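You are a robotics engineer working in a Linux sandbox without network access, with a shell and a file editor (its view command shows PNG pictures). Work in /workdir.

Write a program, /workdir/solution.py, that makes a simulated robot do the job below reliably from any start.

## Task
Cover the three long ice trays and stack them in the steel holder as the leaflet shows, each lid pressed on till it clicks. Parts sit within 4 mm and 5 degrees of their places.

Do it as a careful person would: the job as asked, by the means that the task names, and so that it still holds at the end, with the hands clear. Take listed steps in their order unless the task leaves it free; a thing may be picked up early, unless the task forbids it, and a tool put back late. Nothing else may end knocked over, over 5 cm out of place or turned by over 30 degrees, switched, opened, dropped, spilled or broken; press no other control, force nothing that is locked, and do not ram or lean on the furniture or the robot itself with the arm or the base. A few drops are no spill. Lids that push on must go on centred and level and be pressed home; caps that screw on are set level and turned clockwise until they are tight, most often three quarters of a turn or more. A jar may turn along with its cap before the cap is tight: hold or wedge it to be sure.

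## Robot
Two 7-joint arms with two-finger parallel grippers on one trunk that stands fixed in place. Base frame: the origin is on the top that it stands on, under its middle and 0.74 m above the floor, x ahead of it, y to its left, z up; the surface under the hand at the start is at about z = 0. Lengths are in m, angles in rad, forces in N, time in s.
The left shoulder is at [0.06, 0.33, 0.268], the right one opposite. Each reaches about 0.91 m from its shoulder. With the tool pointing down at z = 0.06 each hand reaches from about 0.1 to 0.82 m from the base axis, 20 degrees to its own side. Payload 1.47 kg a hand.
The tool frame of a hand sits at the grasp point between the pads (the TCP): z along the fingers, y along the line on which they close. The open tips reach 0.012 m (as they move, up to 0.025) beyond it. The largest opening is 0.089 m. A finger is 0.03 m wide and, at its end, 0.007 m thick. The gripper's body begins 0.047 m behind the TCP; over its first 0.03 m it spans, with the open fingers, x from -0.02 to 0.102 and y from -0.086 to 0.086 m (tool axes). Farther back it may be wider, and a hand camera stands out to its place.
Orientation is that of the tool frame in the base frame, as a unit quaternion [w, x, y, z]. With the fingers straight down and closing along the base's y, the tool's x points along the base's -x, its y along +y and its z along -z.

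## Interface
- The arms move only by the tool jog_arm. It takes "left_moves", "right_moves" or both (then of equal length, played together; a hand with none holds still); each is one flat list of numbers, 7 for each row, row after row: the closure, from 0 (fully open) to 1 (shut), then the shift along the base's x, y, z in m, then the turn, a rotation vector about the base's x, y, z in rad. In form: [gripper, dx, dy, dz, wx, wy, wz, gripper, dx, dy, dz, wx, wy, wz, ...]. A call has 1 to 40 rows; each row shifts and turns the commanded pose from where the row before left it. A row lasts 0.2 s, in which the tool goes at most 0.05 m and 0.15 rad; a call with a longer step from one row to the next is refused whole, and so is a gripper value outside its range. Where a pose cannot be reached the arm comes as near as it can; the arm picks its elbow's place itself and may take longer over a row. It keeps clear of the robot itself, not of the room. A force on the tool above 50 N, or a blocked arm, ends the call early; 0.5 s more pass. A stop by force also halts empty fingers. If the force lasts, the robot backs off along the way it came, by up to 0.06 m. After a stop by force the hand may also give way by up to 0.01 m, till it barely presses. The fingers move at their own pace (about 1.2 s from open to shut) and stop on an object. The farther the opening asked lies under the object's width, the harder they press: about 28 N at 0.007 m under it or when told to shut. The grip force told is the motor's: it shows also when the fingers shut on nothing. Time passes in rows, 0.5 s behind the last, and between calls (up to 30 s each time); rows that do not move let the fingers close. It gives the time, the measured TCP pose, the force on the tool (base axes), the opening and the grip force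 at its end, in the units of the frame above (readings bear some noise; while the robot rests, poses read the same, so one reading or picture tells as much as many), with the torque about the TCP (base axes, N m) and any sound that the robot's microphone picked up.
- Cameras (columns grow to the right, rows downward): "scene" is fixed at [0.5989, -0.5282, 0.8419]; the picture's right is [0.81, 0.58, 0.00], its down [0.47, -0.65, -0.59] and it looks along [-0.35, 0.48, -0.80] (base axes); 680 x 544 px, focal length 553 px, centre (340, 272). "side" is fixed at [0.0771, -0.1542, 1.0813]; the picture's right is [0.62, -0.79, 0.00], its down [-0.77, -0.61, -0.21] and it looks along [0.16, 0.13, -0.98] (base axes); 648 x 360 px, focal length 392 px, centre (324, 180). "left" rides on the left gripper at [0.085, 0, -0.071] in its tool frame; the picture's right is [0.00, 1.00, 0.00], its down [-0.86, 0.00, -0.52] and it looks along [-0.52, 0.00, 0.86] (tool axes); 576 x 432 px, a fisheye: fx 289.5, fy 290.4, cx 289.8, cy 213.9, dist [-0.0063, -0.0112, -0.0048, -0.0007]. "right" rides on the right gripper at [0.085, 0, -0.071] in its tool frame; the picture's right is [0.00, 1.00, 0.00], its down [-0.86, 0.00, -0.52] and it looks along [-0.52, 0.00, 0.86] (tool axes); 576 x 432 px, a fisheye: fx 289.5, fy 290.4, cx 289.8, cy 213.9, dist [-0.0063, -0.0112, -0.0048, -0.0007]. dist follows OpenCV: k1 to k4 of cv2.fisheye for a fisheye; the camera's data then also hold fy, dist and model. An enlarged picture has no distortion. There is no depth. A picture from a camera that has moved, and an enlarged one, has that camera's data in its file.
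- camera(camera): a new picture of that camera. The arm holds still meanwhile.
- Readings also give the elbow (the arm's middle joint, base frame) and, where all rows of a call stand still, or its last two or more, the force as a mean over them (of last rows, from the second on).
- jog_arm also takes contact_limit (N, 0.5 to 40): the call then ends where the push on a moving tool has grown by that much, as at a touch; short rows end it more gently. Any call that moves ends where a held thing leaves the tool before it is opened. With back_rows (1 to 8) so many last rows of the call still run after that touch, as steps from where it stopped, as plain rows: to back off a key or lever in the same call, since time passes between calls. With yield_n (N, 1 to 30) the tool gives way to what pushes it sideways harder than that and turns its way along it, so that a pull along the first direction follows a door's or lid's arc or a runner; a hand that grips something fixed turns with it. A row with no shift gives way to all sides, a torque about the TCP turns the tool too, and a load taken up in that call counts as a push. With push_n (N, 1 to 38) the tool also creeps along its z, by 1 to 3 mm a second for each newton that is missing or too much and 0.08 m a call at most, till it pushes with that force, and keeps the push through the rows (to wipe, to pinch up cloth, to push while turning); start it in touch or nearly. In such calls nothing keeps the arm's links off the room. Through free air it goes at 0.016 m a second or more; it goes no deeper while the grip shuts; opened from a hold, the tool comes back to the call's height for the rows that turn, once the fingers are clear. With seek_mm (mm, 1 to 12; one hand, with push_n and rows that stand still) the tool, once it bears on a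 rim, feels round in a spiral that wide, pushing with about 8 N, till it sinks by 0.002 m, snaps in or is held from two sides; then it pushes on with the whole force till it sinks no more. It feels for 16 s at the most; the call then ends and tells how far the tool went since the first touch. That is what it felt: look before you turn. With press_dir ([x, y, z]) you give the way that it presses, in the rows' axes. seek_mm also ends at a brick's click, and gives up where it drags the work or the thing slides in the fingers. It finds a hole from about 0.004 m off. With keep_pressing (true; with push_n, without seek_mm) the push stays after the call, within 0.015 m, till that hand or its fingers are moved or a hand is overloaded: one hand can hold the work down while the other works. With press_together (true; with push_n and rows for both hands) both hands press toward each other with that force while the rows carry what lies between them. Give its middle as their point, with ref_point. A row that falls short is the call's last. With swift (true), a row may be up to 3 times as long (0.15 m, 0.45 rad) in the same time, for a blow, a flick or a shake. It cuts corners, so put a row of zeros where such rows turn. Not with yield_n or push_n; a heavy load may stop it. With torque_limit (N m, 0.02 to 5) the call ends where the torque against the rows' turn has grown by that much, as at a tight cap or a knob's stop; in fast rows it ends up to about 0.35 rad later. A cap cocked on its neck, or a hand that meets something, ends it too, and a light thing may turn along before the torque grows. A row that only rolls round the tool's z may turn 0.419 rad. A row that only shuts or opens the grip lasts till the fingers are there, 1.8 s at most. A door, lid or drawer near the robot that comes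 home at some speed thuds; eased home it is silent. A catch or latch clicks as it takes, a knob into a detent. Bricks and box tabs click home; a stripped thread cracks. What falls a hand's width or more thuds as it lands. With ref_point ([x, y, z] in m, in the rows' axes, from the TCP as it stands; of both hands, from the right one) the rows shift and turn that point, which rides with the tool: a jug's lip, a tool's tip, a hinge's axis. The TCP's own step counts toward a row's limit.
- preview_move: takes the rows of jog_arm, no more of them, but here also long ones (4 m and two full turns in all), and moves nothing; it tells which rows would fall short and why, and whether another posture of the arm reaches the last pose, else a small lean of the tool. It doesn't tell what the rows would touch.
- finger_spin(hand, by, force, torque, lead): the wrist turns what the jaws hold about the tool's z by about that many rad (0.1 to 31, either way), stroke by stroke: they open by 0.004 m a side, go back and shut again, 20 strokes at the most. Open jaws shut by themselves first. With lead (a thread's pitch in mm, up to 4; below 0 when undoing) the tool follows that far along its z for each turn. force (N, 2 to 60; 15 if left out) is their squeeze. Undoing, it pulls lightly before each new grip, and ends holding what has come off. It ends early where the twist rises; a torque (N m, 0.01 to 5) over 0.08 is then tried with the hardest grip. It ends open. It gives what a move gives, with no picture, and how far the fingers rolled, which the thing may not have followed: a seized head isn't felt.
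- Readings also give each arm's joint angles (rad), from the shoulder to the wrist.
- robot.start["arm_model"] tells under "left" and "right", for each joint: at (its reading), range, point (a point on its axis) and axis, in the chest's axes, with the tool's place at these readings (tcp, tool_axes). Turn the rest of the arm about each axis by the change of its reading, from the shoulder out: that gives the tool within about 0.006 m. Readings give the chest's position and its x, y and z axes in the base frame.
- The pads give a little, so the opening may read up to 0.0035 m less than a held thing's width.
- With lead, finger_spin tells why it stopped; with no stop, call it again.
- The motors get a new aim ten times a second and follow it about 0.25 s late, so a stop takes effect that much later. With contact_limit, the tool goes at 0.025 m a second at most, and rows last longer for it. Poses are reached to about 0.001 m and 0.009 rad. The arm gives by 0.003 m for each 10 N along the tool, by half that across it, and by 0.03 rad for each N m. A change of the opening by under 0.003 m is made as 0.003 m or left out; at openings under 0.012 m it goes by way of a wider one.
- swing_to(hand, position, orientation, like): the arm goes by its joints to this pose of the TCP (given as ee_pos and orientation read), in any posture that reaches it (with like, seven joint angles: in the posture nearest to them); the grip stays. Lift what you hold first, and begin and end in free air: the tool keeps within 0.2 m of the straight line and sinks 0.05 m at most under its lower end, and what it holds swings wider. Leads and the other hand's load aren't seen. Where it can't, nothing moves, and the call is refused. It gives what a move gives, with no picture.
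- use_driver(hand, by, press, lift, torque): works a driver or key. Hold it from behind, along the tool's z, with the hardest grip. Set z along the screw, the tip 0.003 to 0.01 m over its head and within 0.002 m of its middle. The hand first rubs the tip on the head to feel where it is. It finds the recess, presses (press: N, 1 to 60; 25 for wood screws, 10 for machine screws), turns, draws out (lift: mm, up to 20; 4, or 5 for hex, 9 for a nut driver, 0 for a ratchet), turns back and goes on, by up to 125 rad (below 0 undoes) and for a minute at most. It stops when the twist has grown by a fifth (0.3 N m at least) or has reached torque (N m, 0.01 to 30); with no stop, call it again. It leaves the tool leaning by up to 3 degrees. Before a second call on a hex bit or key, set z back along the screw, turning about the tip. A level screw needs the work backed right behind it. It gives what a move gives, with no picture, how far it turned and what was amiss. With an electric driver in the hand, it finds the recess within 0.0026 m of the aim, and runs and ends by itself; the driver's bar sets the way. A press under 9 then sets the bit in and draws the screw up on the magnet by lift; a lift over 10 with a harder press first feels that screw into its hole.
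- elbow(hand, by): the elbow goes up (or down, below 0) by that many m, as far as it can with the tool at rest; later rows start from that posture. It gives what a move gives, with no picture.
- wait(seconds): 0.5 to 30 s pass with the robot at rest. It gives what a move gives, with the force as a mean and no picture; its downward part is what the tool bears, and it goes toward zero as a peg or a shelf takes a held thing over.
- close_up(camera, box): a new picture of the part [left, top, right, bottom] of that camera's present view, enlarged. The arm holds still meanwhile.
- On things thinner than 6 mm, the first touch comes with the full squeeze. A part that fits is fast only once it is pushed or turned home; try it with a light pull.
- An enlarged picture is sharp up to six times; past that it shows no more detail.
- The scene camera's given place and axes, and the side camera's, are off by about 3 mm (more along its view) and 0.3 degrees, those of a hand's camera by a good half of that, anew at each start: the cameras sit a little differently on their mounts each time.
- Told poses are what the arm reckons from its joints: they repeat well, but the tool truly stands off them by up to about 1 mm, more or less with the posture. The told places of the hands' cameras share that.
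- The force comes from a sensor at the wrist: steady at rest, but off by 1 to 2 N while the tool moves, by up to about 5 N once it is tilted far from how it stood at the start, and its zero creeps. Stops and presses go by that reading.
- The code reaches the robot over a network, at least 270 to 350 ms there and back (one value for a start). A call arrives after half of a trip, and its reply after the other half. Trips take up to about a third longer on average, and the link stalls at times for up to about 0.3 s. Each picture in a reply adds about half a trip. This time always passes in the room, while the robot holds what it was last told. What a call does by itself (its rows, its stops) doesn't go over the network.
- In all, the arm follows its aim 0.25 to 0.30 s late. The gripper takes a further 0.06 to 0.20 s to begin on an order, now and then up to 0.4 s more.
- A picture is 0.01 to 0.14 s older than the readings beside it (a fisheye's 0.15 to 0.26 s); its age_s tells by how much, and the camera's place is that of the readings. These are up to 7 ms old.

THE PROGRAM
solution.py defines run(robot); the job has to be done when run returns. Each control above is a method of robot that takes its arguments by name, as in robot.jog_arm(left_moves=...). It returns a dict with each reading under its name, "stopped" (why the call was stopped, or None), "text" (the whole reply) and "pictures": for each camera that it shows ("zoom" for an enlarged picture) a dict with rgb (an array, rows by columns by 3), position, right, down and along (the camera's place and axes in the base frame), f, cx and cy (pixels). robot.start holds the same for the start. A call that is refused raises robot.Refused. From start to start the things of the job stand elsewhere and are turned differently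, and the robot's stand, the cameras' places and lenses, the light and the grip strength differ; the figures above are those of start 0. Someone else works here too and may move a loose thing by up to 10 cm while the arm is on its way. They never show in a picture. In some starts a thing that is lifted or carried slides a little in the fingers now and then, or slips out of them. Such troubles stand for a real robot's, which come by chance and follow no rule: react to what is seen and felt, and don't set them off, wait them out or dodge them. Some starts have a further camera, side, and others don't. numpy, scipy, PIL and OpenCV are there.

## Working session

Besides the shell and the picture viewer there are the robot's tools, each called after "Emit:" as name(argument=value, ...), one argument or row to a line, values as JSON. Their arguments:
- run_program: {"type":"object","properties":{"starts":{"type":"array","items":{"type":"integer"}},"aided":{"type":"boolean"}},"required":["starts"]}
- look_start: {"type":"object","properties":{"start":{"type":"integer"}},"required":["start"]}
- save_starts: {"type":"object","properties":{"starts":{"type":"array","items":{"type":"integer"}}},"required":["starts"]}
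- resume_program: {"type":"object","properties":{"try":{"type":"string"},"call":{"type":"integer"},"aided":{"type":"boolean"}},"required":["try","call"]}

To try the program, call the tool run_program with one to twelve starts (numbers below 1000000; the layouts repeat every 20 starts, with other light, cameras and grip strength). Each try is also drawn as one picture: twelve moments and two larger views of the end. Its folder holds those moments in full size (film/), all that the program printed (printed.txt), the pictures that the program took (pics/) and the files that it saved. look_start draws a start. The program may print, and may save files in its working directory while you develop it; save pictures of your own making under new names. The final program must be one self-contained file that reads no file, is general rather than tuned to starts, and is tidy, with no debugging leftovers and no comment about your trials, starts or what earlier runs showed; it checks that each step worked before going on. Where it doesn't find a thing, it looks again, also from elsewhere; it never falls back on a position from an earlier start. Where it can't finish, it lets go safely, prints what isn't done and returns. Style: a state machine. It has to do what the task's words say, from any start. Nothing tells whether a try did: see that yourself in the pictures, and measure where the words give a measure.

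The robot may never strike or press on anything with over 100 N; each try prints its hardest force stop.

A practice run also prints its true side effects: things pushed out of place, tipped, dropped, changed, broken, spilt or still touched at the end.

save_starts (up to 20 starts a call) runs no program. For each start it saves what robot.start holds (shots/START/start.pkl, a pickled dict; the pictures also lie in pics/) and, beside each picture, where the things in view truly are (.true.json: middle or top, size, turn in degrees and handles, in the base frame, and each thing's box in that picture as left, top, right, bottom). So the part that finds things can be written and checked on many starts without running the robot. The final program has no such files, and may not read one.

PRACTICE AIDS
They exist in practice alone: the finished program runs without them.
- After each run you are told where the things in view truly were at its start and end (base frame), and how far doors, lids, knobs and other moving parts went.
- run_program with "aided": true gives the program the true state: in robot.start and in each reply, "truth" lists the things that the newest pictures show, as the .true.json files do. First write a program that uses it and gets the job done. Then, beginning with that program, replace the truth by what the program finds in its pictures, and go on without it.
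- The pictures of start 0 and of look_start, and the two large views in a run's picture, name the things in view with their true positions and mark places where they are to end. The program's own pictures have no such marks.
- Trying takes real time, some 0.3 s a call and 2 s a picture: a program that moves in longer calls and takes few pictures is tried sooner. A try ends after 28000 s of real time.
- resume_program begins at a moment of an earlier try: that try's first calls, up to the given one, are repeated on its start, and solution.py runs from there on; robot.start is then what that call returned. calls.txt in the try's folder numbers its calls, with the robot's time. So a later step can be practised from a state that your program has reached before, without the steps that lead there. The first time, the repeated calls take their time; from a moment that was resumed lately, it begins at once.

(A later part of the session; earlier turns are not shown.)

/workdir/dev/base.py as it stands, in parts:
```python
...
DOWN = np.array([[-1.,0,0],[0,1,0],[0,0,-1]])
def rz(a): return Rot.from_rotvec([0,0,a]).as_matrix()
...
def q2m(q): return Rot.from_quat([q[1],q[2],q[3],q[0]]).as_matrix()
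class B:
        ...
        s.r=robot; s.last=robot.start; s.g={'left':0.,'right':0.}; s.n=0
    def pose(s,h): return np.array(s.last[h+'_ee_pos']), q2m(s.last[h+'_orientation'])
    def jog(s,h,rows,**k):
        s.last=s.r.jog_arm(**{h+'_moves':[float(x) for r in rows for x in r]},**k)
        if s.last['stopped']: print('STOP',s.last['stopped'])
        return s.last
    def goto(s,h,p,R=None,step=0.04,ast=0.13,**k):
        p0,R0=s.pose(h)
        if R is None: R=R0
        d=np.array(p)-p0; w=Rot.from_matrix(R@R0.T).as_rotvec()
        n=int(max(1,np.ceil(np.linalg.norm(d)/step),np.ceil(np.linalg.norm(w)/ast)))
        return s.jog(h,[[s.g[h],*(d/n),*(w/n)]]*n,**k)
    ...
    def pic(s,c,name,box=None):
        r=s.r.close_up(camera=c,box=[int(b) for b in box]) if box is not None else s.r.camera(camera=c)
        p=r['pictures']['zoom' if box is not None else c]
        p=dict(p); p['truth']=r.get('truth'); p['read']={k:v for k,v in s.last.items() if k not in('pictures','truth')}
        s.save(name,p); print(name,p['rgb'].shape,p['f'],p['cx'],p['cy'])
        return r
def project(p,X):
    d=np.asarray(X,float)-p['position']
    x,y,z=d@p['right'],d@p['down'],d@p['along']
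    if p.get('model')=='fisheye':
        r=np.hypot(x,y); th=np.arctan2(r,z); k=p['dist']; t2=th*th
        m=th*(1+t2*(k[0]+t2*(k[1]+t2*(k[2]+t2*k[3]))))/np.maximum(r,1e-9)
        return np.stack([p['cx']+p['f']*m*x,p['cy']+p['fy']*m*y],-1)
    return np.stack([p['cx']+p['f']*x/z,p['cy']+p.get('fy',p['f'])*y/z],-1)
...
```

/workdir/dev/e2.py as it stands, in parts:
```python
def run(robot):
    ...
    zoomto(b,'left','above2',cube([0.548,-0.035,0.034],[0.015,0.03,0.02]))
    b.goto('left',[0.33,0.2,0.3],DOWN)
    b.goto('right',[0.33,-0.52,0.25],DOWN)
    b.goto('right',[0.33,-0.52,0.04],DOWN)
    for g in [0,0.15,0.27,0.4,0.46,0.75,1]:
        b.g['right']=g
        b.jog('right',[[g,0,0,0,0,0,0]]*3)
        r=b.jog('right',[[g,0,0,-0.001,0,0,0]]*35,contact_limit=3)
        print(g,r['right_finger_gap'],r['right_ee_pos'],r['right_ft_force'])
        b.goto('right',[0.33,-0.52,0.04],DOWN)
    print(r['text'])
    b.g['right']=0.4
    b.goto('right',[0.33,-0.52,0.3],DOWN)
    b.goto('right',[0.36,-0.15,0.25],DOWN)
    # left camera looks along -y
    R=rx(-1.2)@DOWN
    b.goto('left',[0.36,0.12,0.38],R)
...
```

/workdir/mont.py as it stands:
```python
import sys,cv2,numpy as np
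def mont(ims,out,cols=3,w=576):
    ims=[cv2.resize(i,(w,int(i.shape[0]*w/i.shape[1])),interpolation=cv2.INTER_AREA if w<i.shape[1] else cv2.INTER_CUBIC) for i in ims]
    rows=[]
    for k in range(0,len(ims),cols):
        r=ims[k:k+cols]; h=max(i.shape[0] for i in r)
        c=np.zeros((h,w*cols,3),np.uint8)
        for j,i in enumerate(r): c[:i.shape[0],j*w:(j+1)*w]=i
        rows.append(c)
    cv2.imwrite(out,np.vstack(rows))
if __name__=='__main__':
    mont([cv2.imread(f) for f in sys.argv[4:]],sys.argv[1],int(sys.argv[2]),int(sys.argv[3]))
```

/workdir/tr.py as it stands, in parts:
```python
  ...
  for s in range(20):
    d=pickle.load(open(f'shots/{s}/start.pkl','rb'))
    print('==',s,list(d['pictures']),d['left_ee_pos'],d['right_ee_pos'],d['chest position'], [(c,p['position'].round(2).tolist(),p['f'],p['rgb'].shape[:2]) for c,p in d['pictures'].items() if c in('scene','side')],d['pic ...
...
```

View /tmp/m.png

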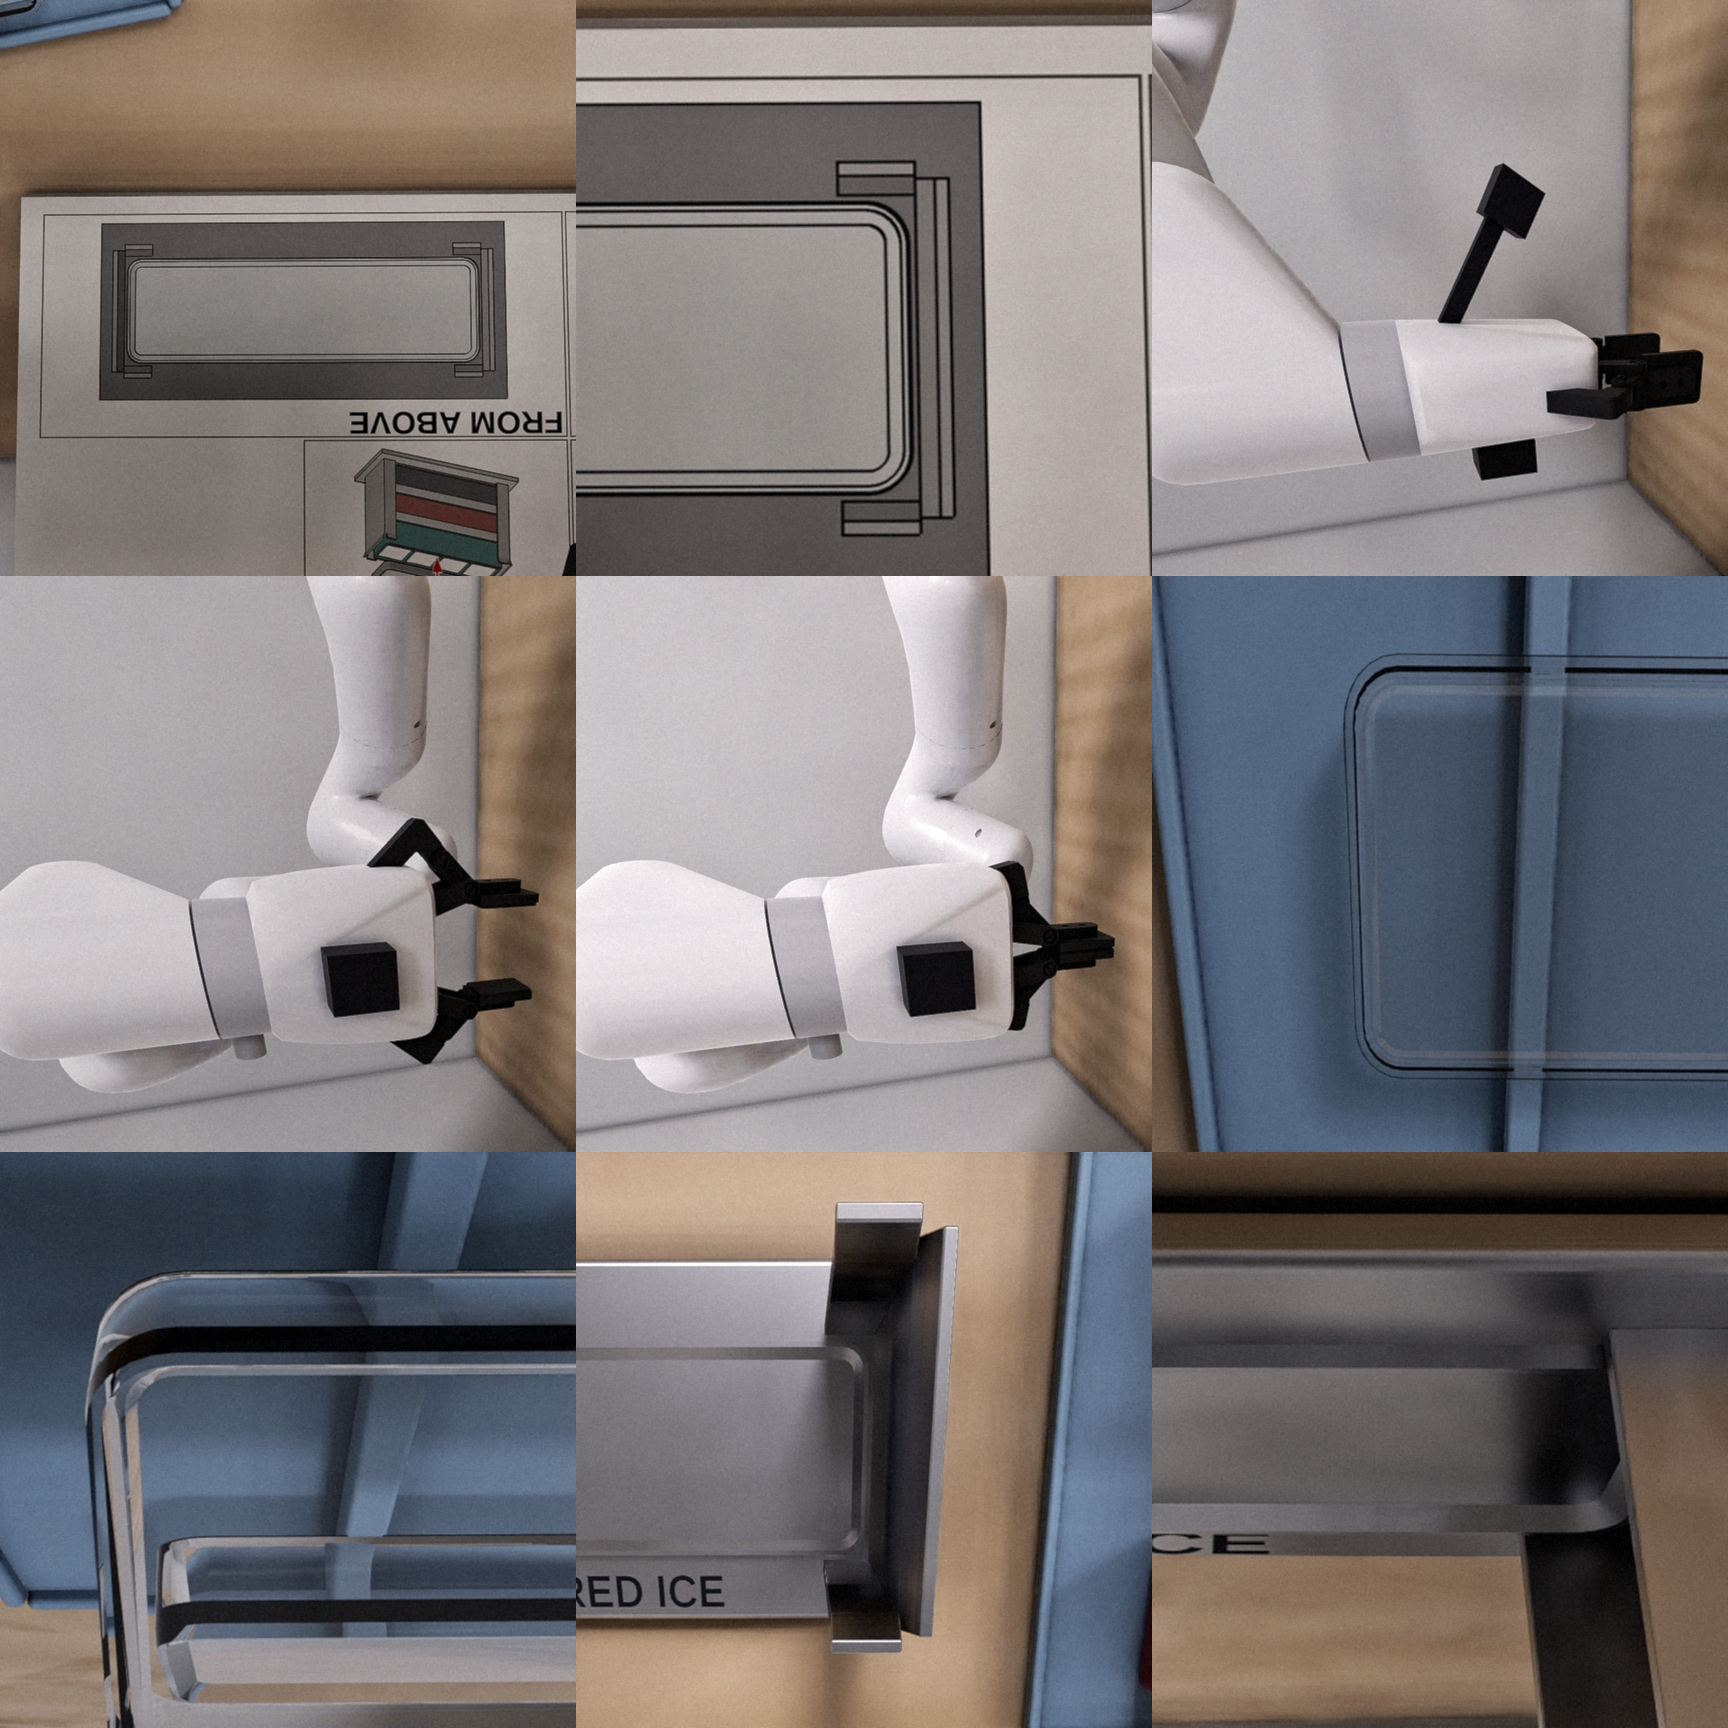

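```bash
cd /workdir; cat > dev/e3.py <<'E'
def brief(r,h):
    extra={k:v for k,v in r.items() if not k.startswith(('left','right','chest')) and k not in('text','truth','pictures','time_s','stopped')}
    print('  ',r['time_s'],r[h+'_ee_pos'],r[h+'_ft_force'],r[h+'_wrist_torque'],r[h+'_finger_gap'],r[h+'_grasp_force'],extra,(r['stopped'] or '')[:70])
def run(robot):
    b=B(robot)
    T=robot.start['truth']
    get=lambda n:[t for t in T if n in t['name']]
    H=get('holder')[0]; hc=np.array(H['centre'])*[1,1,0]; hy=np.radians(H['yaw'])%np.pi
    lids=get('milky')
    def place(h,R,off,z):
        p=hc+R[:,0]*-off
        b.goto(h,p+[0,0,0.19],R); b.goto(h,p+[0,0,0.19],R)
        b.pic(h,f'hover{b.n}'); b.n+=1
        d=0.19-(z+0.008)
        n=int(d/0.005)+1
        brief(b.jog(h,[[1,0,0,-d/n,0,0,0]]*n,contact_limit=6),h)
        brief(b.jog(h,[[1,0,0,-0.001,0,0,0]]*25,contact_limit=4),h)
    for k,(col,lid) in enumerate(zip(['black','red'],lids[1:])):
        t=get(col)[0]; off=[0.028,0][k]
        R=rz(np.radians(t['yaw'])%np.pi)@DOWN; p=np.array(t['centre'])-off*R[:,0]
        b.g['left']=0.2
        b.goto('left',p+[0,0,0.12],R); b.goto('left',p+[0,0,0.015],R,step=0.02)
        brief(b.last,'left')
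        b.g['left']=1; brief(b.jog('left',[[1,0,0,0,0,0,0]]*2),'left')
        b.goto('left',p*[1,1,0]+[0,0,0.19],R); brief(robot.wait(seconds=0.5),'left')
        place('left',rz(hy)@DOWN,off,0.006+0.035+0.043*k)
        b.g['left']=0.2; brief(b.jog('left',[[0.2,0,0,0,0,0,0]]*2),'left')
        b.goto('left',b.pose('left')[0]*[1,1,0]+[0,0,0.2])
        print([ (t['name'],t['centre'],t['yaw'],t['tilt'],t['foot_top_z']) for t in b.pic('left',f'placed{k}')['truth'] if np.linalg.norm(np.array(t['centre'])[:2]-hc[:2])<0.05])
        b.goto('left',[0.33,0.35,0.22])
        off=[0.015,0][k]
        R=rz(np.radians(lid['yaw'])%np.pi-np.pi)@DOWN; p=np.array(lid['centre'])-off*R[:,0]
        b.g['right']=0.15
        b.goto('right',p+[0,0,0.12],R); b.goto('right',p+[0,0,0.0145],R,step=0.02)
        b.g['right']=1; brief(b.jog('right',[[1,0,0,0,0,0,0]]*2),'right')
        b.goto('right',p*[1,1,0]+[0,0,0.19],R); brief(robot.wait(seconds=0.5),'right')
        b.pic('right',f'held{k}')
        place('right',rz(hy-np.pi)@DOWN,off,0.07+0.043*k)
        for F in (5,10,15,20,25,30,36):
            r=b.jog('right',[[1,0,0,0,0,0,0]]*6,push_n=F); brief(r,'right')
            if 'click' in r['text']: print(r['text']); break
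        b.g['right']=0.15; brief(b.jog('right',[[0.15,0,0,0,0,0,0]]*2),'right')
        b.goto('right',b.pose('right')[0]*[1,1,0]+[0,0,0.2])
        print([ (t['name'],t['centre'],t['yaw'],t['tilt'],t['foot_top_z']) for t in b.pic('right',f'lidded{k}')['truth'] if np.linalg.norm(np.array(t['centre'])[:2]-hc[:2])<0.05])
        b.goto('right',[0.33,-0.3,0.22])
E
sed -i "s/        if s.last\['stopped'\]: print('STOP',s.last\['stopped'\])/        if s.last['stopped'] and not k: print('STOP',s.last['stopped'])/" dev/base.py
cat dev/base.py dev/e3.py > solution.py
```

```text
(no output)
```

Emit:
run_program(
  starts=[0],
  aided=true,
)

```text
start 0: the program ran to its end; ended at 154 s after 72 calls; force stops 0; side effects: none; picture: runs/004_start0/film.png
truly, at the start (base frame, m): steel freezer holder middle [0.349, 0.049, 0.065], turned 84.0 degrees; long black ice tray middle [0.333, 0.313, 0.028], turned -94.0 degrees; long red ice tray middle [0.415, 0.307, 0.028], turned -94.0 degrees; long teal ice tray middle [0.25, 0.318, 0.028], turned -94.0 degrees; long milky lid middle [0.224, -0.212, 0.015], turned 92.0 degrees; long milky lid middle [0.353, -0.271, 0.022], turned -79.0 degrees; long milky lid middle [0.435, -0.256, 0.022], turned -79.0 degrees; blue tray board middle [0.333, 0.313, 0.006], turned -94.0 degrees; blue lid board middle [0.353, -0.271, 0.008], turned -79.0 degrees; ice tray leaflet middle [0.62, 0.007, 0.133], turned -89.0 degrees
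truly, at the end (base frame, m): steel freezer holder middle [0.349, 0.049, 0.065], turned 84.0 degrees; long black ice tray middle [0.35, 0.049, 0.028], turned -96.0 degrees; long red ice tray middle [0.35, 0.049, 0.071], turned -96.0 degrees; long teal ice tray middle [0.25, 0.318, 0.028], turned -94.0 degrees; long milky lid middle [0.224, -0.213, 0.015], turned 92.0 degrees; long milky lid middle [0.35, 0.049, 0.047], turned -96.0 degrees; long milky lid middle [0.35, 0.049, 0.089], turned -96.0 degrees; blue lid board middle [0.353, -0.271, 0.008], turned -79.0 degrees; blue tray board middle [0.333, 0.313, 0.006], turned -94.0 degrees; ice tray leaflet middle [0.62, 0.007, 0.133], turned -89.0 degrees
.8 [0.349, 0.0487, 0.0859] [-0.6, -0.2, -1.9] [0.03, -0.06, 0.02] 0.046 27.1 {'stopped in row 9 (left hand)': "the force on the tool changed by as much as was asked; the commanded pose now lies on the row's line, as far along as the tool got"} stopped in row 9 (left hand): the force on the tool changed by as much
   102.7 [0.3491, 0.0487, 0.0858] [-0.1, 0.1, 0.1] [-0.02, -0.02, 0.0] 0.0716 0.1 {} 
placed1 (432, 576, 3) 289.5 289.8 213.9
[('steel freezer holder', [0.349, 0.049, 0.065], 84.0, 0, [0.0, 0.13]), ('long black ice tray', [0.35, 0.048, 0.028], -96.0, 0, [0.008, 0.048]), ('long red ice tray', [0.349, 0.048, 0.071], -96.0, 0, [0.051, 0.091]), ('long milky lid', [0.35, 0.048, 0.047], -96.0, 0, [0.04, 0.053])]
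   114.2 [0.4347, -0.2566, 0.0381] [-1.0, -0.9, 4.0] [-0.09, -0.11, -0.06] 0.0264 28.3 {} 
   117.4 [0.4351, -0.2555, 0.1887] [-0.3, 0.0, -0.4] [0.01, -0.04, 0.0] 0.0264 28.2 {} 
held1 (432, 576, 3) 289.5 289.8 213.9
hover3 (432, 576, 3) 289.5 289.8 213.9
   125.9 [0.3492, 0.0489, 0.121] [-0.2, 0.0, -0.4] [0.0, -0.02, 0.0] 0.0568 28.6 {} 
   131.2 [0.3492, 0.0486, 0.1029] [-0.1, -0.7, 0.6] [0.01, -0.02, 0.0] 0.0532 28.0 {'stopped in row 22 (right hand)': "the force on the tool changed by as much as was asked; the commanded pose now lies on the row's line, as far along as the tool got"} stopped in row 22 (right hand): the force on the tool changed by as mu
   133.3 [0.3497, 0.0488, 0.1028] [-1.0, -1.8, 4.5] [-0.05, 0.05, 0.01] 0.0532 28.2 {} 
   135.3 [0.3499, 0.0489, 0.1028] [-1.2, -2.2, 7.6] [-0.1, 0.08, -0.01] 0.0532 27.8 {} 
   137.4 [0.3502, 0.0494, 0.1026] [-3.7, -5.5, 15.4] [-0.18, 0.13, 0.0] 0.0532 27.4 {} 
   139.5 [0.35, 0.0494, 0.1015] [-4.8, -7.2, 19.4] [-0.22, 0.22, 0.01] 0.0532 27.8 {'heard': 'snap'} 
   141.6 [0.3503, 0.0497, 0.1015] [-6.6, -10.0, 23.6] [-0.15, 0.21, 0.07] 0.0532 28.1 {} 
   143.7 [0.3503, 0.0499, 0.1001] [-7.0, -11.2, 28.8] [-0.12, 0.21, 0.06] 0.0532 27.7 {} 
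   145.7 [0.3511, 0.0531, 0.0898] [-6.5, -7.2, 30.0] [0.02, 0.08, 0.0] 0.0532 27.5 {} 
   148.3 [0.3505, 0.0524, 0.0898] [-0.2, 0.0, 0.0] [0.01, -0.01, -0.01] 0.0752 0.0 {} 
lidded1 (432, 576, 3) 289.5 289.8 213.9
[('steel freezer holder', [0.349, 0.049, 0.065], 84.0, 0, [0.0, 0.13]), ('long black ice tray', [0.35, 0.049, 0.028], -96.0, 0, [0.008, 0.048]), ('long red ice tray', [0.35, 0.049, 0.071], -96.0, 0, [0.051, 0.091]), ('long milky lid', [0.35, 0.049, 0.047], -96.0, 0, [0.04, 0.053]), ('long milky lid', [0.35, 0.049, 0.089], -96.0, 0, [0.083, 0.096])]
```

```bash
cd /workdir/runs/004_start0; sed -e 's/{.stopped in row.*got"/{/' printed.txt | head -34 | cut -c1-260; python3 - <<'E'
import sys; sys.path.insert(0,'/workdir')
from mont import *; import pickle
mont([pickle.load(open(n+'.pkl','rb'))['rgb'][...,::-1] for n in 'hover0 placed0 held0 hover1 lidded0 hover2 held1 hover3 lidded1'.split()],'/tmp/m.png',3,576)
E
```

```text
   5.3 [0.335, 0.3411, 0.0422] [0.0, 0.1, 0.2] [-0.02, 0.0, 0.01] 0.0708 0.0 {} 
   7.7 [0.3349, 0.3411, 0.0427] [0.5, -0.8, -0.1] [0.15, -0.05, -0.05] 0.046 26.0 {} 
   11.0 [0.3349, 0.341, 0.1896] [0.1, -0.1, -2.4] [0.1, 0.01, 0.0] 0.046 25.9 {} 
hover0 (432, 576, 3) 289.5 289.8 213.9
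   21.5 [0.3521, 0.0778, 0.0482] [-0.2, -0.1, -0.9] [-0.09, 0.06, -0.03] 0.046 26.6 {} 
   23.2 [0.3521, 0.0778, 0.048] [-0.4, -0.2, -1.7] [0.08, -0.05, 0.0] 0.046 25.6 {} stopped in row 4 (left hand): the force on the tool changed by as much
   24.8 [0.3519, 0.0777, 0.0477] [-0.1, -0.1, 0.0] [0.02, -0.01, 0.0] 0.0716 0.0 {} 
placed0 (432, 576, 3) 289.5 289.8 213.9
[('steel freezer holder', [0.349, 0.049, 0.065], 84.0, 0, [0.0, 0.13]), ('long black ice tray', [0.349, 0.049, 0.028], -96.0, 0, [0.008, 0.048])]
   37.6 [0.3552, -0.2855, 0.0366] [-1.2, -0.1, 3.8] [0.08, 0.08, 0.06] 0.0264 28.2 {} 
   40.7 [0.3558, -0.2863, 0.19] [0.0, 0.3, -0.2] [-0.05, -0.01, 0.0] 0.026 27.5 {} 
held0 (432, 576, 3) 289.5 289.8 213.9
hover1 (432, 576, 3) 289.5 289.8 213.9
   51.0 [0.3482, 0.0334, 0.0768] [0.0, 0.2, -0.2] [-0.03, -0.01, 0.0] 0.048 29.9 {} 
   55.1 [0.3481, 0.0336, 0.065] [-0.1, 0.1, 0.6] [-0.03, 0.03, -0.02] 0.0532 28.1 {} stopped in row 16 (right hand): the force on the tool changed by as mu
   57.2 [0.3481, 0.0338, 0.0648] [-1.2, -0.9, 4.3] [-0.07, 0.07, -0.02] 0.0532 28.0 {} 
   59.2 [0.3486, 0.0344, 0.0597] [-0.8, -0.4, 7.4] [-0.18, -0.05, 0.02] 0.0532 28.1 {} 
   61.3 [0.3483, 0.0346, 0.0586] [-4.1, -1.7, 13.2] [-0.19, -0.03, 0.04] 0.0532 27.9 {'heard': 'snap'} 
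   63.4 [0.3484, 0.0347, 0.0586] [-6.1, -4.7, 19.1] [-0.2, 0.0, 0.03] 0.0532 28.0 {} 
   65.5 [0.3486, 0.0349, 0.0585] [-8.1, -7.8, 25.8] [-0.22, 0.08, 0.11] 0.0532 28.1 {} 
   67.6 [0.3488, 0.0352, 0.058] [-8.0, -8.3, 29.1] [-0.08, 0.16, 0.12] 0.0532 28.1 {} 
   69.7 [0.3491, 0.0376, 0.0458] [-8.5, -4.4, 28.3] [-0.03, 0.09, 0.03] 0.0528 28.0 {} 
   72.2 [0.3488, 0.0366, 0.0461] [0.0, 0.1, 0.2] [-0.01, 0.01, 0.01] 0.076 0.0 {} 
lidded0 (432, 576, 3) 289.5 289.8 213.9
[('steel freezer holder', [0.349, 0.049, 0.065], 84.0, 0, [0.0, 0.13]), ('long black ice tray', [0.35, 0.048, 0.028], -96.0, 0, [0.008, 0.048]), ('long milky lid', [0.35, 0.048, 0.047], -96.0, 0, [0.04, 0.053])]
   82.2 [0.4141, 0.3075, 0.043] [-0.1, -0.2, 0.3] [0.03, 0.0, 0.01] 0.0716 0.0 {} 
   84.6 [0.4138, 0.3074, 0.0432] [-0.4, 0.1, 0.1] [-0.17, -0.06, -0.01] 0.046 26.9 {} 
   87.6 [0.4157, 0.3071, 0.1899] [0.0, 0.1, -2.6] [-0.01, -0.01, 0.0] 0.046 26.4 {} 
hover2 (432, 576, 3) 289.5 289.8 213.9
   98.1 [0.3489, 0.0488, 0.0922] [0.1, -0.1, -2.1] [0.01, 0.02, 0.01] 0.046 26.3 {} 
   100.8 [0.349, 0.0487, 0.0859] [-0.6, -0.2, -1.9] [0.03, -0.06, 0.02] 0.046 27.1 {} stopped in row 9 (left hand): the force on the tool changed by as much
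   102.7 [0.3491, 0.0487, 0.0858] [-0.1, 0.1, 0.1] [-0.02, -0.02, 0.0] 0.0716 0.1 {} 
placed1 (432, 576, 3) 289.5 289.8 213.9
[('steel freezer holder', [0.349, 0.049, 0.065], 84.0, 0, [0.0, 0.13]), ('long black ice tray', [0.35, 0.048, 0.028], -96.0, 0, [0.008, 0.048]), ('long red ice tray', [0.349, 0.048, 0.071], -96.0, 0, [0.051, 0.091]), ('long milky lid', [0.35, 0.048, 0.047], -9
```

View /tmp/m.png

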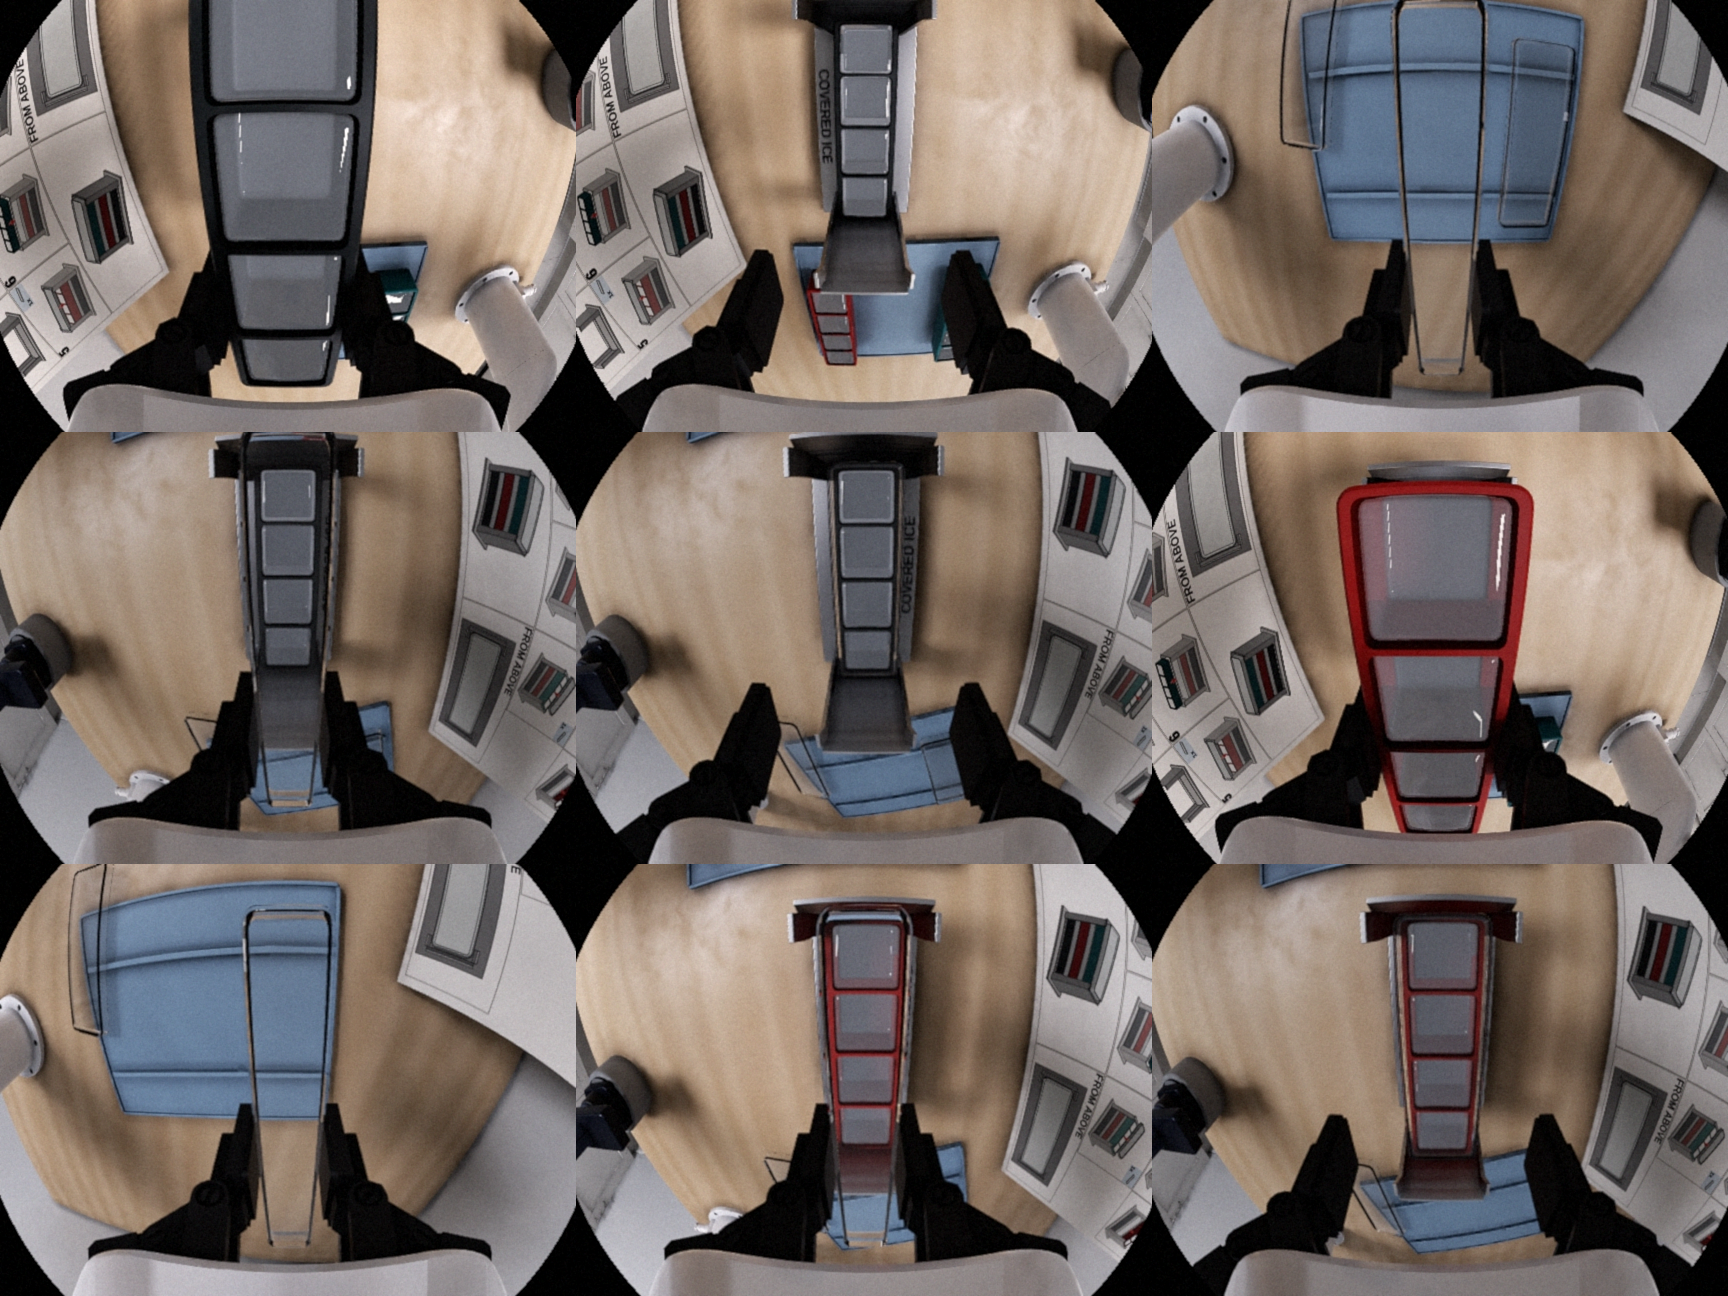

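```bash
cd /workdir; cat > /tmp/g.py <<'E'
import sys; sys.path.insert(0,'/workdir'); sys.path.insert(0,'/workdir/dev')
from base import *; from mont import mont
L=lambda n:pickle.load(open(f'runs/003_start0/{n}.pkl','rb'))
def plane(p,ax,val):
    t=np.array(p['read']['right_ee_pos']); R=q2m(p['read']['right_orientation'])
    a=np.arange(-0.1,0.13,0.00035); z=np.arange(-0.17,0.03,0.00035)
    A,Z=np.meshgrid(a,z); X=np.stack([A,A*0+val,Z] if ax==0 else [A*0+val,A,Z],-1)
    u=project(p,X@R.T+t).astype(np.float32)
    im=cv2.remap(p['rgb'],u[...,0],u[...,1],1); im=(255*(im/255.)**0.6).astype(np.uint8)
    for v in np.arange(-0.1,0.13,0.02):
        x=int((v+0.1)/0.00035); cv2.line(im,(x,0),(x,999),(0,160,0),1); cv2.putText(im,f'{v*1000:.0f}',(x+2,12),0,0.4,(255,0,0))
    for v in np.arange(-0.16,0.03,0.02):
        y=int((v+0.17)/0.00035); cv2.line(im,(0,y),(999,y),(0,160,0),1); cv2.putText(im,f'{v*1000:.0f}',(2,y-2),0,0.4,(255,0,0))
    return im[...,::-1]
mont([plane(L('grip0'),0,0),plane(L('grip1'),1,0)],'/tmp/m.png',2,657)
for s in range(8):
    d=pickle.load(open(f'shots/{s}/start.pkl','rb'))
    for h in ('left','right'):
        p=d['pictures'][h]; R=q2m(d[h+'_orientation'])
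        g=cv2.GaussianBlur(p['rgb'].max(2),(3,3),0)<45
        tips=[]
        for x0 in (140,390):
            n,l=cv2.connectedComponents(g[240:330,x0:x0+50].astype(np.uint8)); m=l==l[60,25]
            ys,xs=np.nonzero(m); tips.append((int(ys.min()+240),round(float(xs[ys<ys.min()+4].mean()+x0),1)))
        print(s,h,((p['position']-d[h+'_ee_pos'])@R).round(4),(p['along']@R).round(4),tips,p['f'],p['cx'],p['cy'])
E
python3 /tmp/g.py
```

```text
0 left [ 0.0864 -0.0003 -0.072 ] [-0.5166  0.002   0.8562] [(259, 161.1), (260, 410.5)] 289.5 289.8 213.9
0 right [ 0.0842  0.001  -0.0704] [-0.5165  0.0022  0.8563] [(258, 163.8), (258, 413.5)] 289.5 289.8 213.9
1 left [ 0.0863 -0.0005 -0.0718] [-5.179e-01  3.000e-04  8.554e-01] [(261, 162.9), (262, 410.1)] 289.5 289.8 213.9
1 right [ 0.0839  0.001  -0.0702] [-5.185e-01  6.000e-04  8.551e-01] [(258, 164.7), (259, 414.2)] 289.5 289.8 213.9
2 left [ 0.0862 -0.0006 -0.0718] [-5.163e-01 -1.000e-04  8.564e-01] [(257, 164.7), (257, 417.2)] 289.5 289.8 213.9
2 right [ 0.0842  0.0014 -0.0704] [-5.172e-01 -8.000e-04  8.559e-01] [(256, 162.1), (258, 416.9)] 289.5 289.8 213.9
3 left [ 0.0866 -0.0007 -0.0717] [-0.5188  0.001   0.8549] [(263, 168.2), (262, 415.5)] 289.5 289.8 213.9
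3 right [ 0.0839  0.0012 -0.07  ] [-5.190e-01 -2.000e-04  8.548e-01] [(259, 170.2), (259, 412.4)] 289.5 289.8 213.9
4 left [ 0.0864 -0.0004 -0.0719] [-0.5156 -0.0022  0.8567] [(257, 167.9), (256, 415.4)] 289.5 289.8 213.9
4 right [ 0.0839  0.0011 -0.0702] [-0.5162 -0.0021  0.8565] [(260, 159.5), (261, 416.7)] 289.5 289.8 213.9
5 left [ 0.0864 -0.0007 -0.072 ] [-0.5159  0.0016  0.8567] [(260, 167.3), (259, 414.5)] 289.5 289.8 213.9
5 right [ 0.084   0.0008 -0.0702] [-0.516   0.0015  0.8566] [(263, 165.9), (263, 412.3)] 289.5 289.8 213.9
6 left [ 0.0864 -0.0007 -0.0718] [-0.5176 -0.      0.8556] [(261, 166.7), (261, 413.2)] 289.5 289.8 213.9
6 right [ 0.0839  0.0012 -0.0701] [-5.175e-01  1.000e-04  8.557e-01] [(257, 166.9), (257, 416.3)] 289.5 289.8 213.9
7 left [ 0.0865 -0.0005 -0.0719] [-0.5159  0.0013  0.8566] [(256, 164.1), (256, 414.5)] 289.5 289.8 213.9
7 right [ 0.0842  0.001  -0.0702] [-5.171e-01  6.000e-04  8.559e-01] [(259, 168.8), (259, 410.7)] 289.5 289.8 213.9
```

View /tmp/m.png

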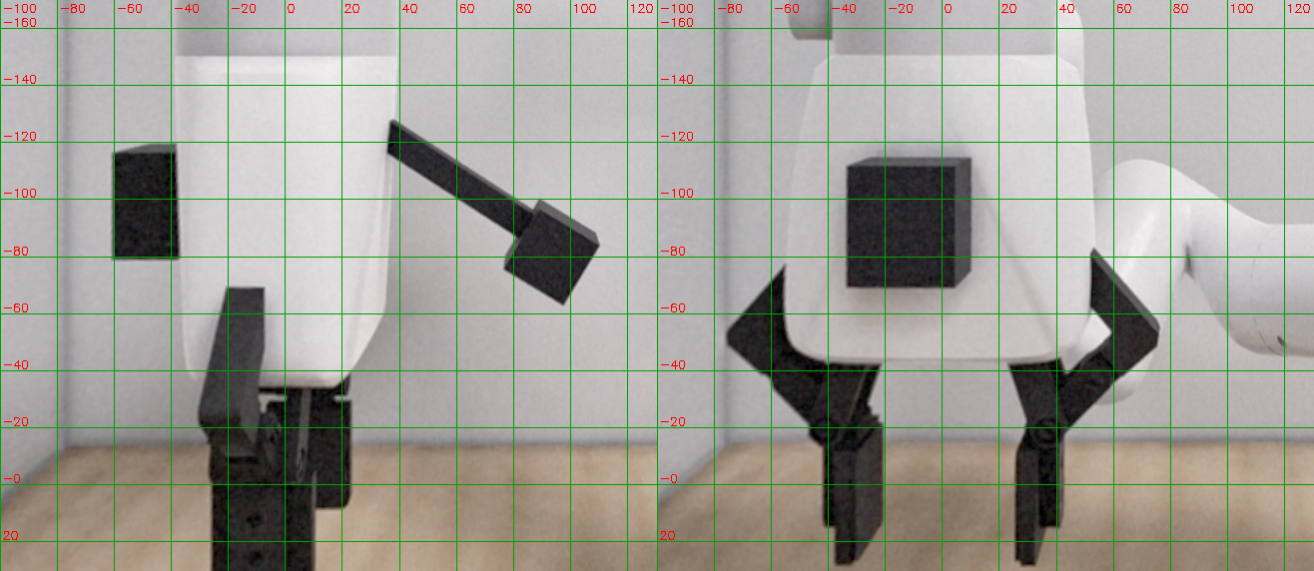

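```bash
cd /workdir; cat > dev/e4.py <<'E'
def run(robot):
    b=B(robot)
    R=rz(1.57)@DOWN
    b.goto('left',[0.3,0.36,0.2],R)
    b.goto('right',[0.3,-0.36,0.2],rz(-1.57)@DOWN)
    p0,_=b.pose('left'); seen=set()
    for phi in (-0.8,0,0.8):
      for rel in (0.6,1.57,2.4,3.14,3.9,4.71,5.5):
        out=[]
        for r in (0.11,0.125,0.14,0.16,0.18,0.21):
            p=np.array([0.06+r*np.cos(phi),0.33+r*np.sin(phi),0.2])
            rows=[0.2,0,0,0,0,0,phi+rel-1.57, 0.2,*(p-p0),0,0,0, 0.2,0,0,-0.08,0,0,0, 0.2,0,0,-0.085,0,0,0]
            try: a=robot.preview_move(left_moves=[float(x) for x in rows])
            except robot.Refused as e: print(e); continue
            key=tuple(a.keys())
            if key not in seen: seen.add(key); print({k:v for k,v in a.items() if k!='text'})
            out.append(a['text'][:60].replace('\n','|'))
        print(phi,rel,out)
E
cat dev/base.py dev/e4.py > solution.py
```

```text
(no output)
```

Emit:
run_program(
  starts=[0],
)

```text
start 0: the program ran to its end; ended at 52 s after 128 calls; force stops 0; side effects: none; picture: runs/005_start0/film.png
truly, at the start (base frame, m): steel freezer holder middle [0.349, 0.049, 0.065], turned 84.0 degrees; long black ice tray middle [0.333, 0.313, 0.028], turned -94.0 degrees; long red ice tray middle [0.415, 0.307, 0.028], turned -94.0 degrees; long teal ice tray middle [0.25, 0.318, 0.028], turned -94.0 degrees; long milky lid middle [0.224, -0.212, 0.015], turned 92.0 degrees; long milky lid middle [0.353, -0.271, 0.022], turned -79.0 degrees; long milky lid middle [0.435, -0.256, 0.022], turned -79.0 degrees; blue tray board middle [0.333, 0.313, 0.006], turned -94.0 degrees; blue lid board middle [0.353, -0.271, 0.008], turned -79.0 degrees; ice tray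 leaflet middle [0.62, 0.007, 0.133], turned -89.0 degrees
truly, at the end (base frame, m): steel freezer holder middle [0.349, 0.049, 0.065], turned 84.0 degrees; long black ice tray middle [0.333, 0.313, 0.028], turned -94.0 degrees; long red ice tray middle [0.415, 0.307, 0.028], turned -94.0 degrees; long teal ice tray middle [0.25, 0.318, 0.028], turned -94.0 degrees; long milky lid middle [0.224, -0.212, 0.015], turned 92.0 degrees; long milky lid middle [0.353, -0.271, 0.022], turned -79.0 degrees; long milky lid middle [0.435, -0.256, 0.022], turned -79.0 degrees; blue tray board middle [0.333, 0.313, 0.006], turned -94.0 degrees; blue lid board middle [0.353, -0.271, 0.008], turned -79.0 degrees
 row 3, 4 (row 3: joint 4, 7 at i', 'left hand would fall short: row 4 (row 4: joint 4, 7 at its ', 'left hand would fall short: row 4 (row 4: joint 4, 7 at its ', 'left hand would fall short: row 4 (row 4: the arm would meet', 'every row is in reach']
0.8 0.6 ['left hand would fall short: row 2, 3, 4 (row 2: the arm woul', 'left hand would fall short: row 2, 3, 4 (row 2: the arm woul', 'left hand would fall short: row 3, 4 (row 3: the arm would m', 'left hand would fall short: row 4 (row 4: joint 2, 4 at its ', 'every row is in reach', 'every row is in reach']
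0.8 1.57 ['left hand would fall short: row 2, 3, 4 (row 2: the arm woul', 'left hand would fall short: row 2, 3, 4 (row 2: the arm woul', 'left hand would fall short: row 2, 3, 4 (row 2: the arm woul', 'left hand would fall short: row 4 (row 4: joint 2, 4 at its ', 'every row is in reach', 'every row is in reach']
0.8 2.4 ['left hand would fall short: row 2, 3, 4 (row 2: the arm woul', 'left hand would fall short: row 4 (row 4: joint 2, 4 at its ', 'left hand would fall short: row 4 (row 4: joint 2, 4 at its ', 'left hand would fall short: row 4 (row 4: joint 2, 4 at its ', 'every row is in reach', 'every row is in reach']
0.8 3.14 ['left hand would fall short: row 2, 3, 4 (row 2: the arm woul', 'left hand would fall short: row 3, 4 (row 3: the arm would m', 'left hand would fall short: row 4 (row 4: joint 2, 4 at its ', 'left hand would fall short: row 4 (row 4: joint 2, 4 at its ', 'every row is in reach', 'every row is in reach']
0.8 3.9 ['left hand would fall short: row 2, 3, 4 (row 2: the arm woul', 'left hand would fall short: row 4 (row 4: joint 2, 4 at its ', 'left hand would fall short: row 4 (row 4: joint 2, 4 at its ', 'left hand would fall short: row 4 (row 4: joint 2, 4 at its ', 'every row is in reach', 'every row is in reach']
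0.8 4.71 ['left hand would fall short: row 2, 3, 4 (row 2: the arm woul', 'left hand would fall short: row 2, 3, 4 (row 2: the arm woul', 'left hand would fall short: row 2, 3, 4 (row 2: the arm woul', 'left hand would fall short: row 4 (row 4: joint 2, 4 at its ', 'every row is in reach', 'every row is in reach']
0.8 5.5 ['left hand would fall short: row 2, 3, 4 (row 2: the arm woul', 'left hand would fall short: row 2, 3, 4 (row 2: the arm woul', 'left hand would fall short: row 3, 4 (row 3: the arm would m', 'left hand would fall short: row 4 (row 4: joint 4, 7 at its ', 'left hand would fall short: row 4 (row 4: the arm would meet', 'every row is in reach']
```

```bash
cd /workdir; grep '^{' runs/005_start0/printed.txt | cut -c1-700; grep -v '^{' runs/005_start0/printed.txt | sed -e 's/left hand would fall short: row //g' -e 's/every row is in reach/ok/g' -e 's/(row .: //g' -e "s/the arm woul[^']*/self/g" -e "s/ at i[^']*//g" | head -14
```

```text
{'stopped': None, 'left hand would fall short': "row 2, 3, 4 (row 2: the arm would meet the robot's body; short by 0.129 m and 0.0 rad; no clear posture reaches the last pose from here)", 'pictures': {}}
{'stopped': None, 'every row is in reach': '', 'pictures': {}}
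-0.8 0.6 ['2, 3, 4 self', '2, 3, 4 self', '2, 3, 4 self', '2, 3, 4 self', 'ok', 'ok']
-0.8 1.57 ['2, 3, 4 self', '2, 3, 4 self', '2, 3, 4 self', '4 joint 2, 4', 'ok', 'ok']
-0.8 2.4 ['2, 3, 4 self', '4 joint 2, 4', '4 joint 2, 4', '4 joint 2, 4', 'ok', 'ok']
-0.8 3.14 ['2, 3, 4 self', '3, 4 self', '4 joint 2, 4', '4 joint 2, 4', 'ok', 'ok']
-0.8 3.9 ['2, 3, 4 self', '4 joint 2, 4', '4 joint 2, 4', '4 joint 2, 4', '4 self', 'ok']
-0.8 4.71 ['2, 3, 4 self', '2, 3, 4 self', '2, 3, 4 self', '4 joint 2, 4', '4 self', 'ok']
-0.8 5.5 ['2, 3, 4 self', '2, 3, 4 self', '4 joint 4, 7', '4 joint 4, 7', '4 self', 'ok']
0 0.6 ['2, 3, 4 self', '2, 3, 4 self', '3, 4 self', '4 joint 2, 4', 'ok', 'ok']
0 1.57 ['2, 3, 4 self', '2, 3, 4 self', '2, 3, 4 self', '4 joint 2, 4', 'ok', 'ok']
0 2.4 ['2, 3, 4 self', '4 joint 2, 4', '4 joint 2, 4', '4 joint 2, 4', 'ok', 'ok']
0 3.14 ['2, 3, 4 self', '3, 4 self', '4 joint 2, 4', '4 joint 2, 4', 'ok', 'ok']
0 3.9 ['2, 3, 4 self', '4 joint 2, 4', '4 joint 2, 4', '4 joint 2, 4', 'ok', 'ok']
0 4.71 ['2, 3, 4 self', '2, 3, 4 self', '2, 3, 4 self', '4 joint 2, 4', '4 self', 'ok']
0 5.5 ['2, 3, 4 self', '3, 4 joint 4, 7', '4 joint 4, 7', '4 joint 4, 7', '4 self', 'ok']
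```

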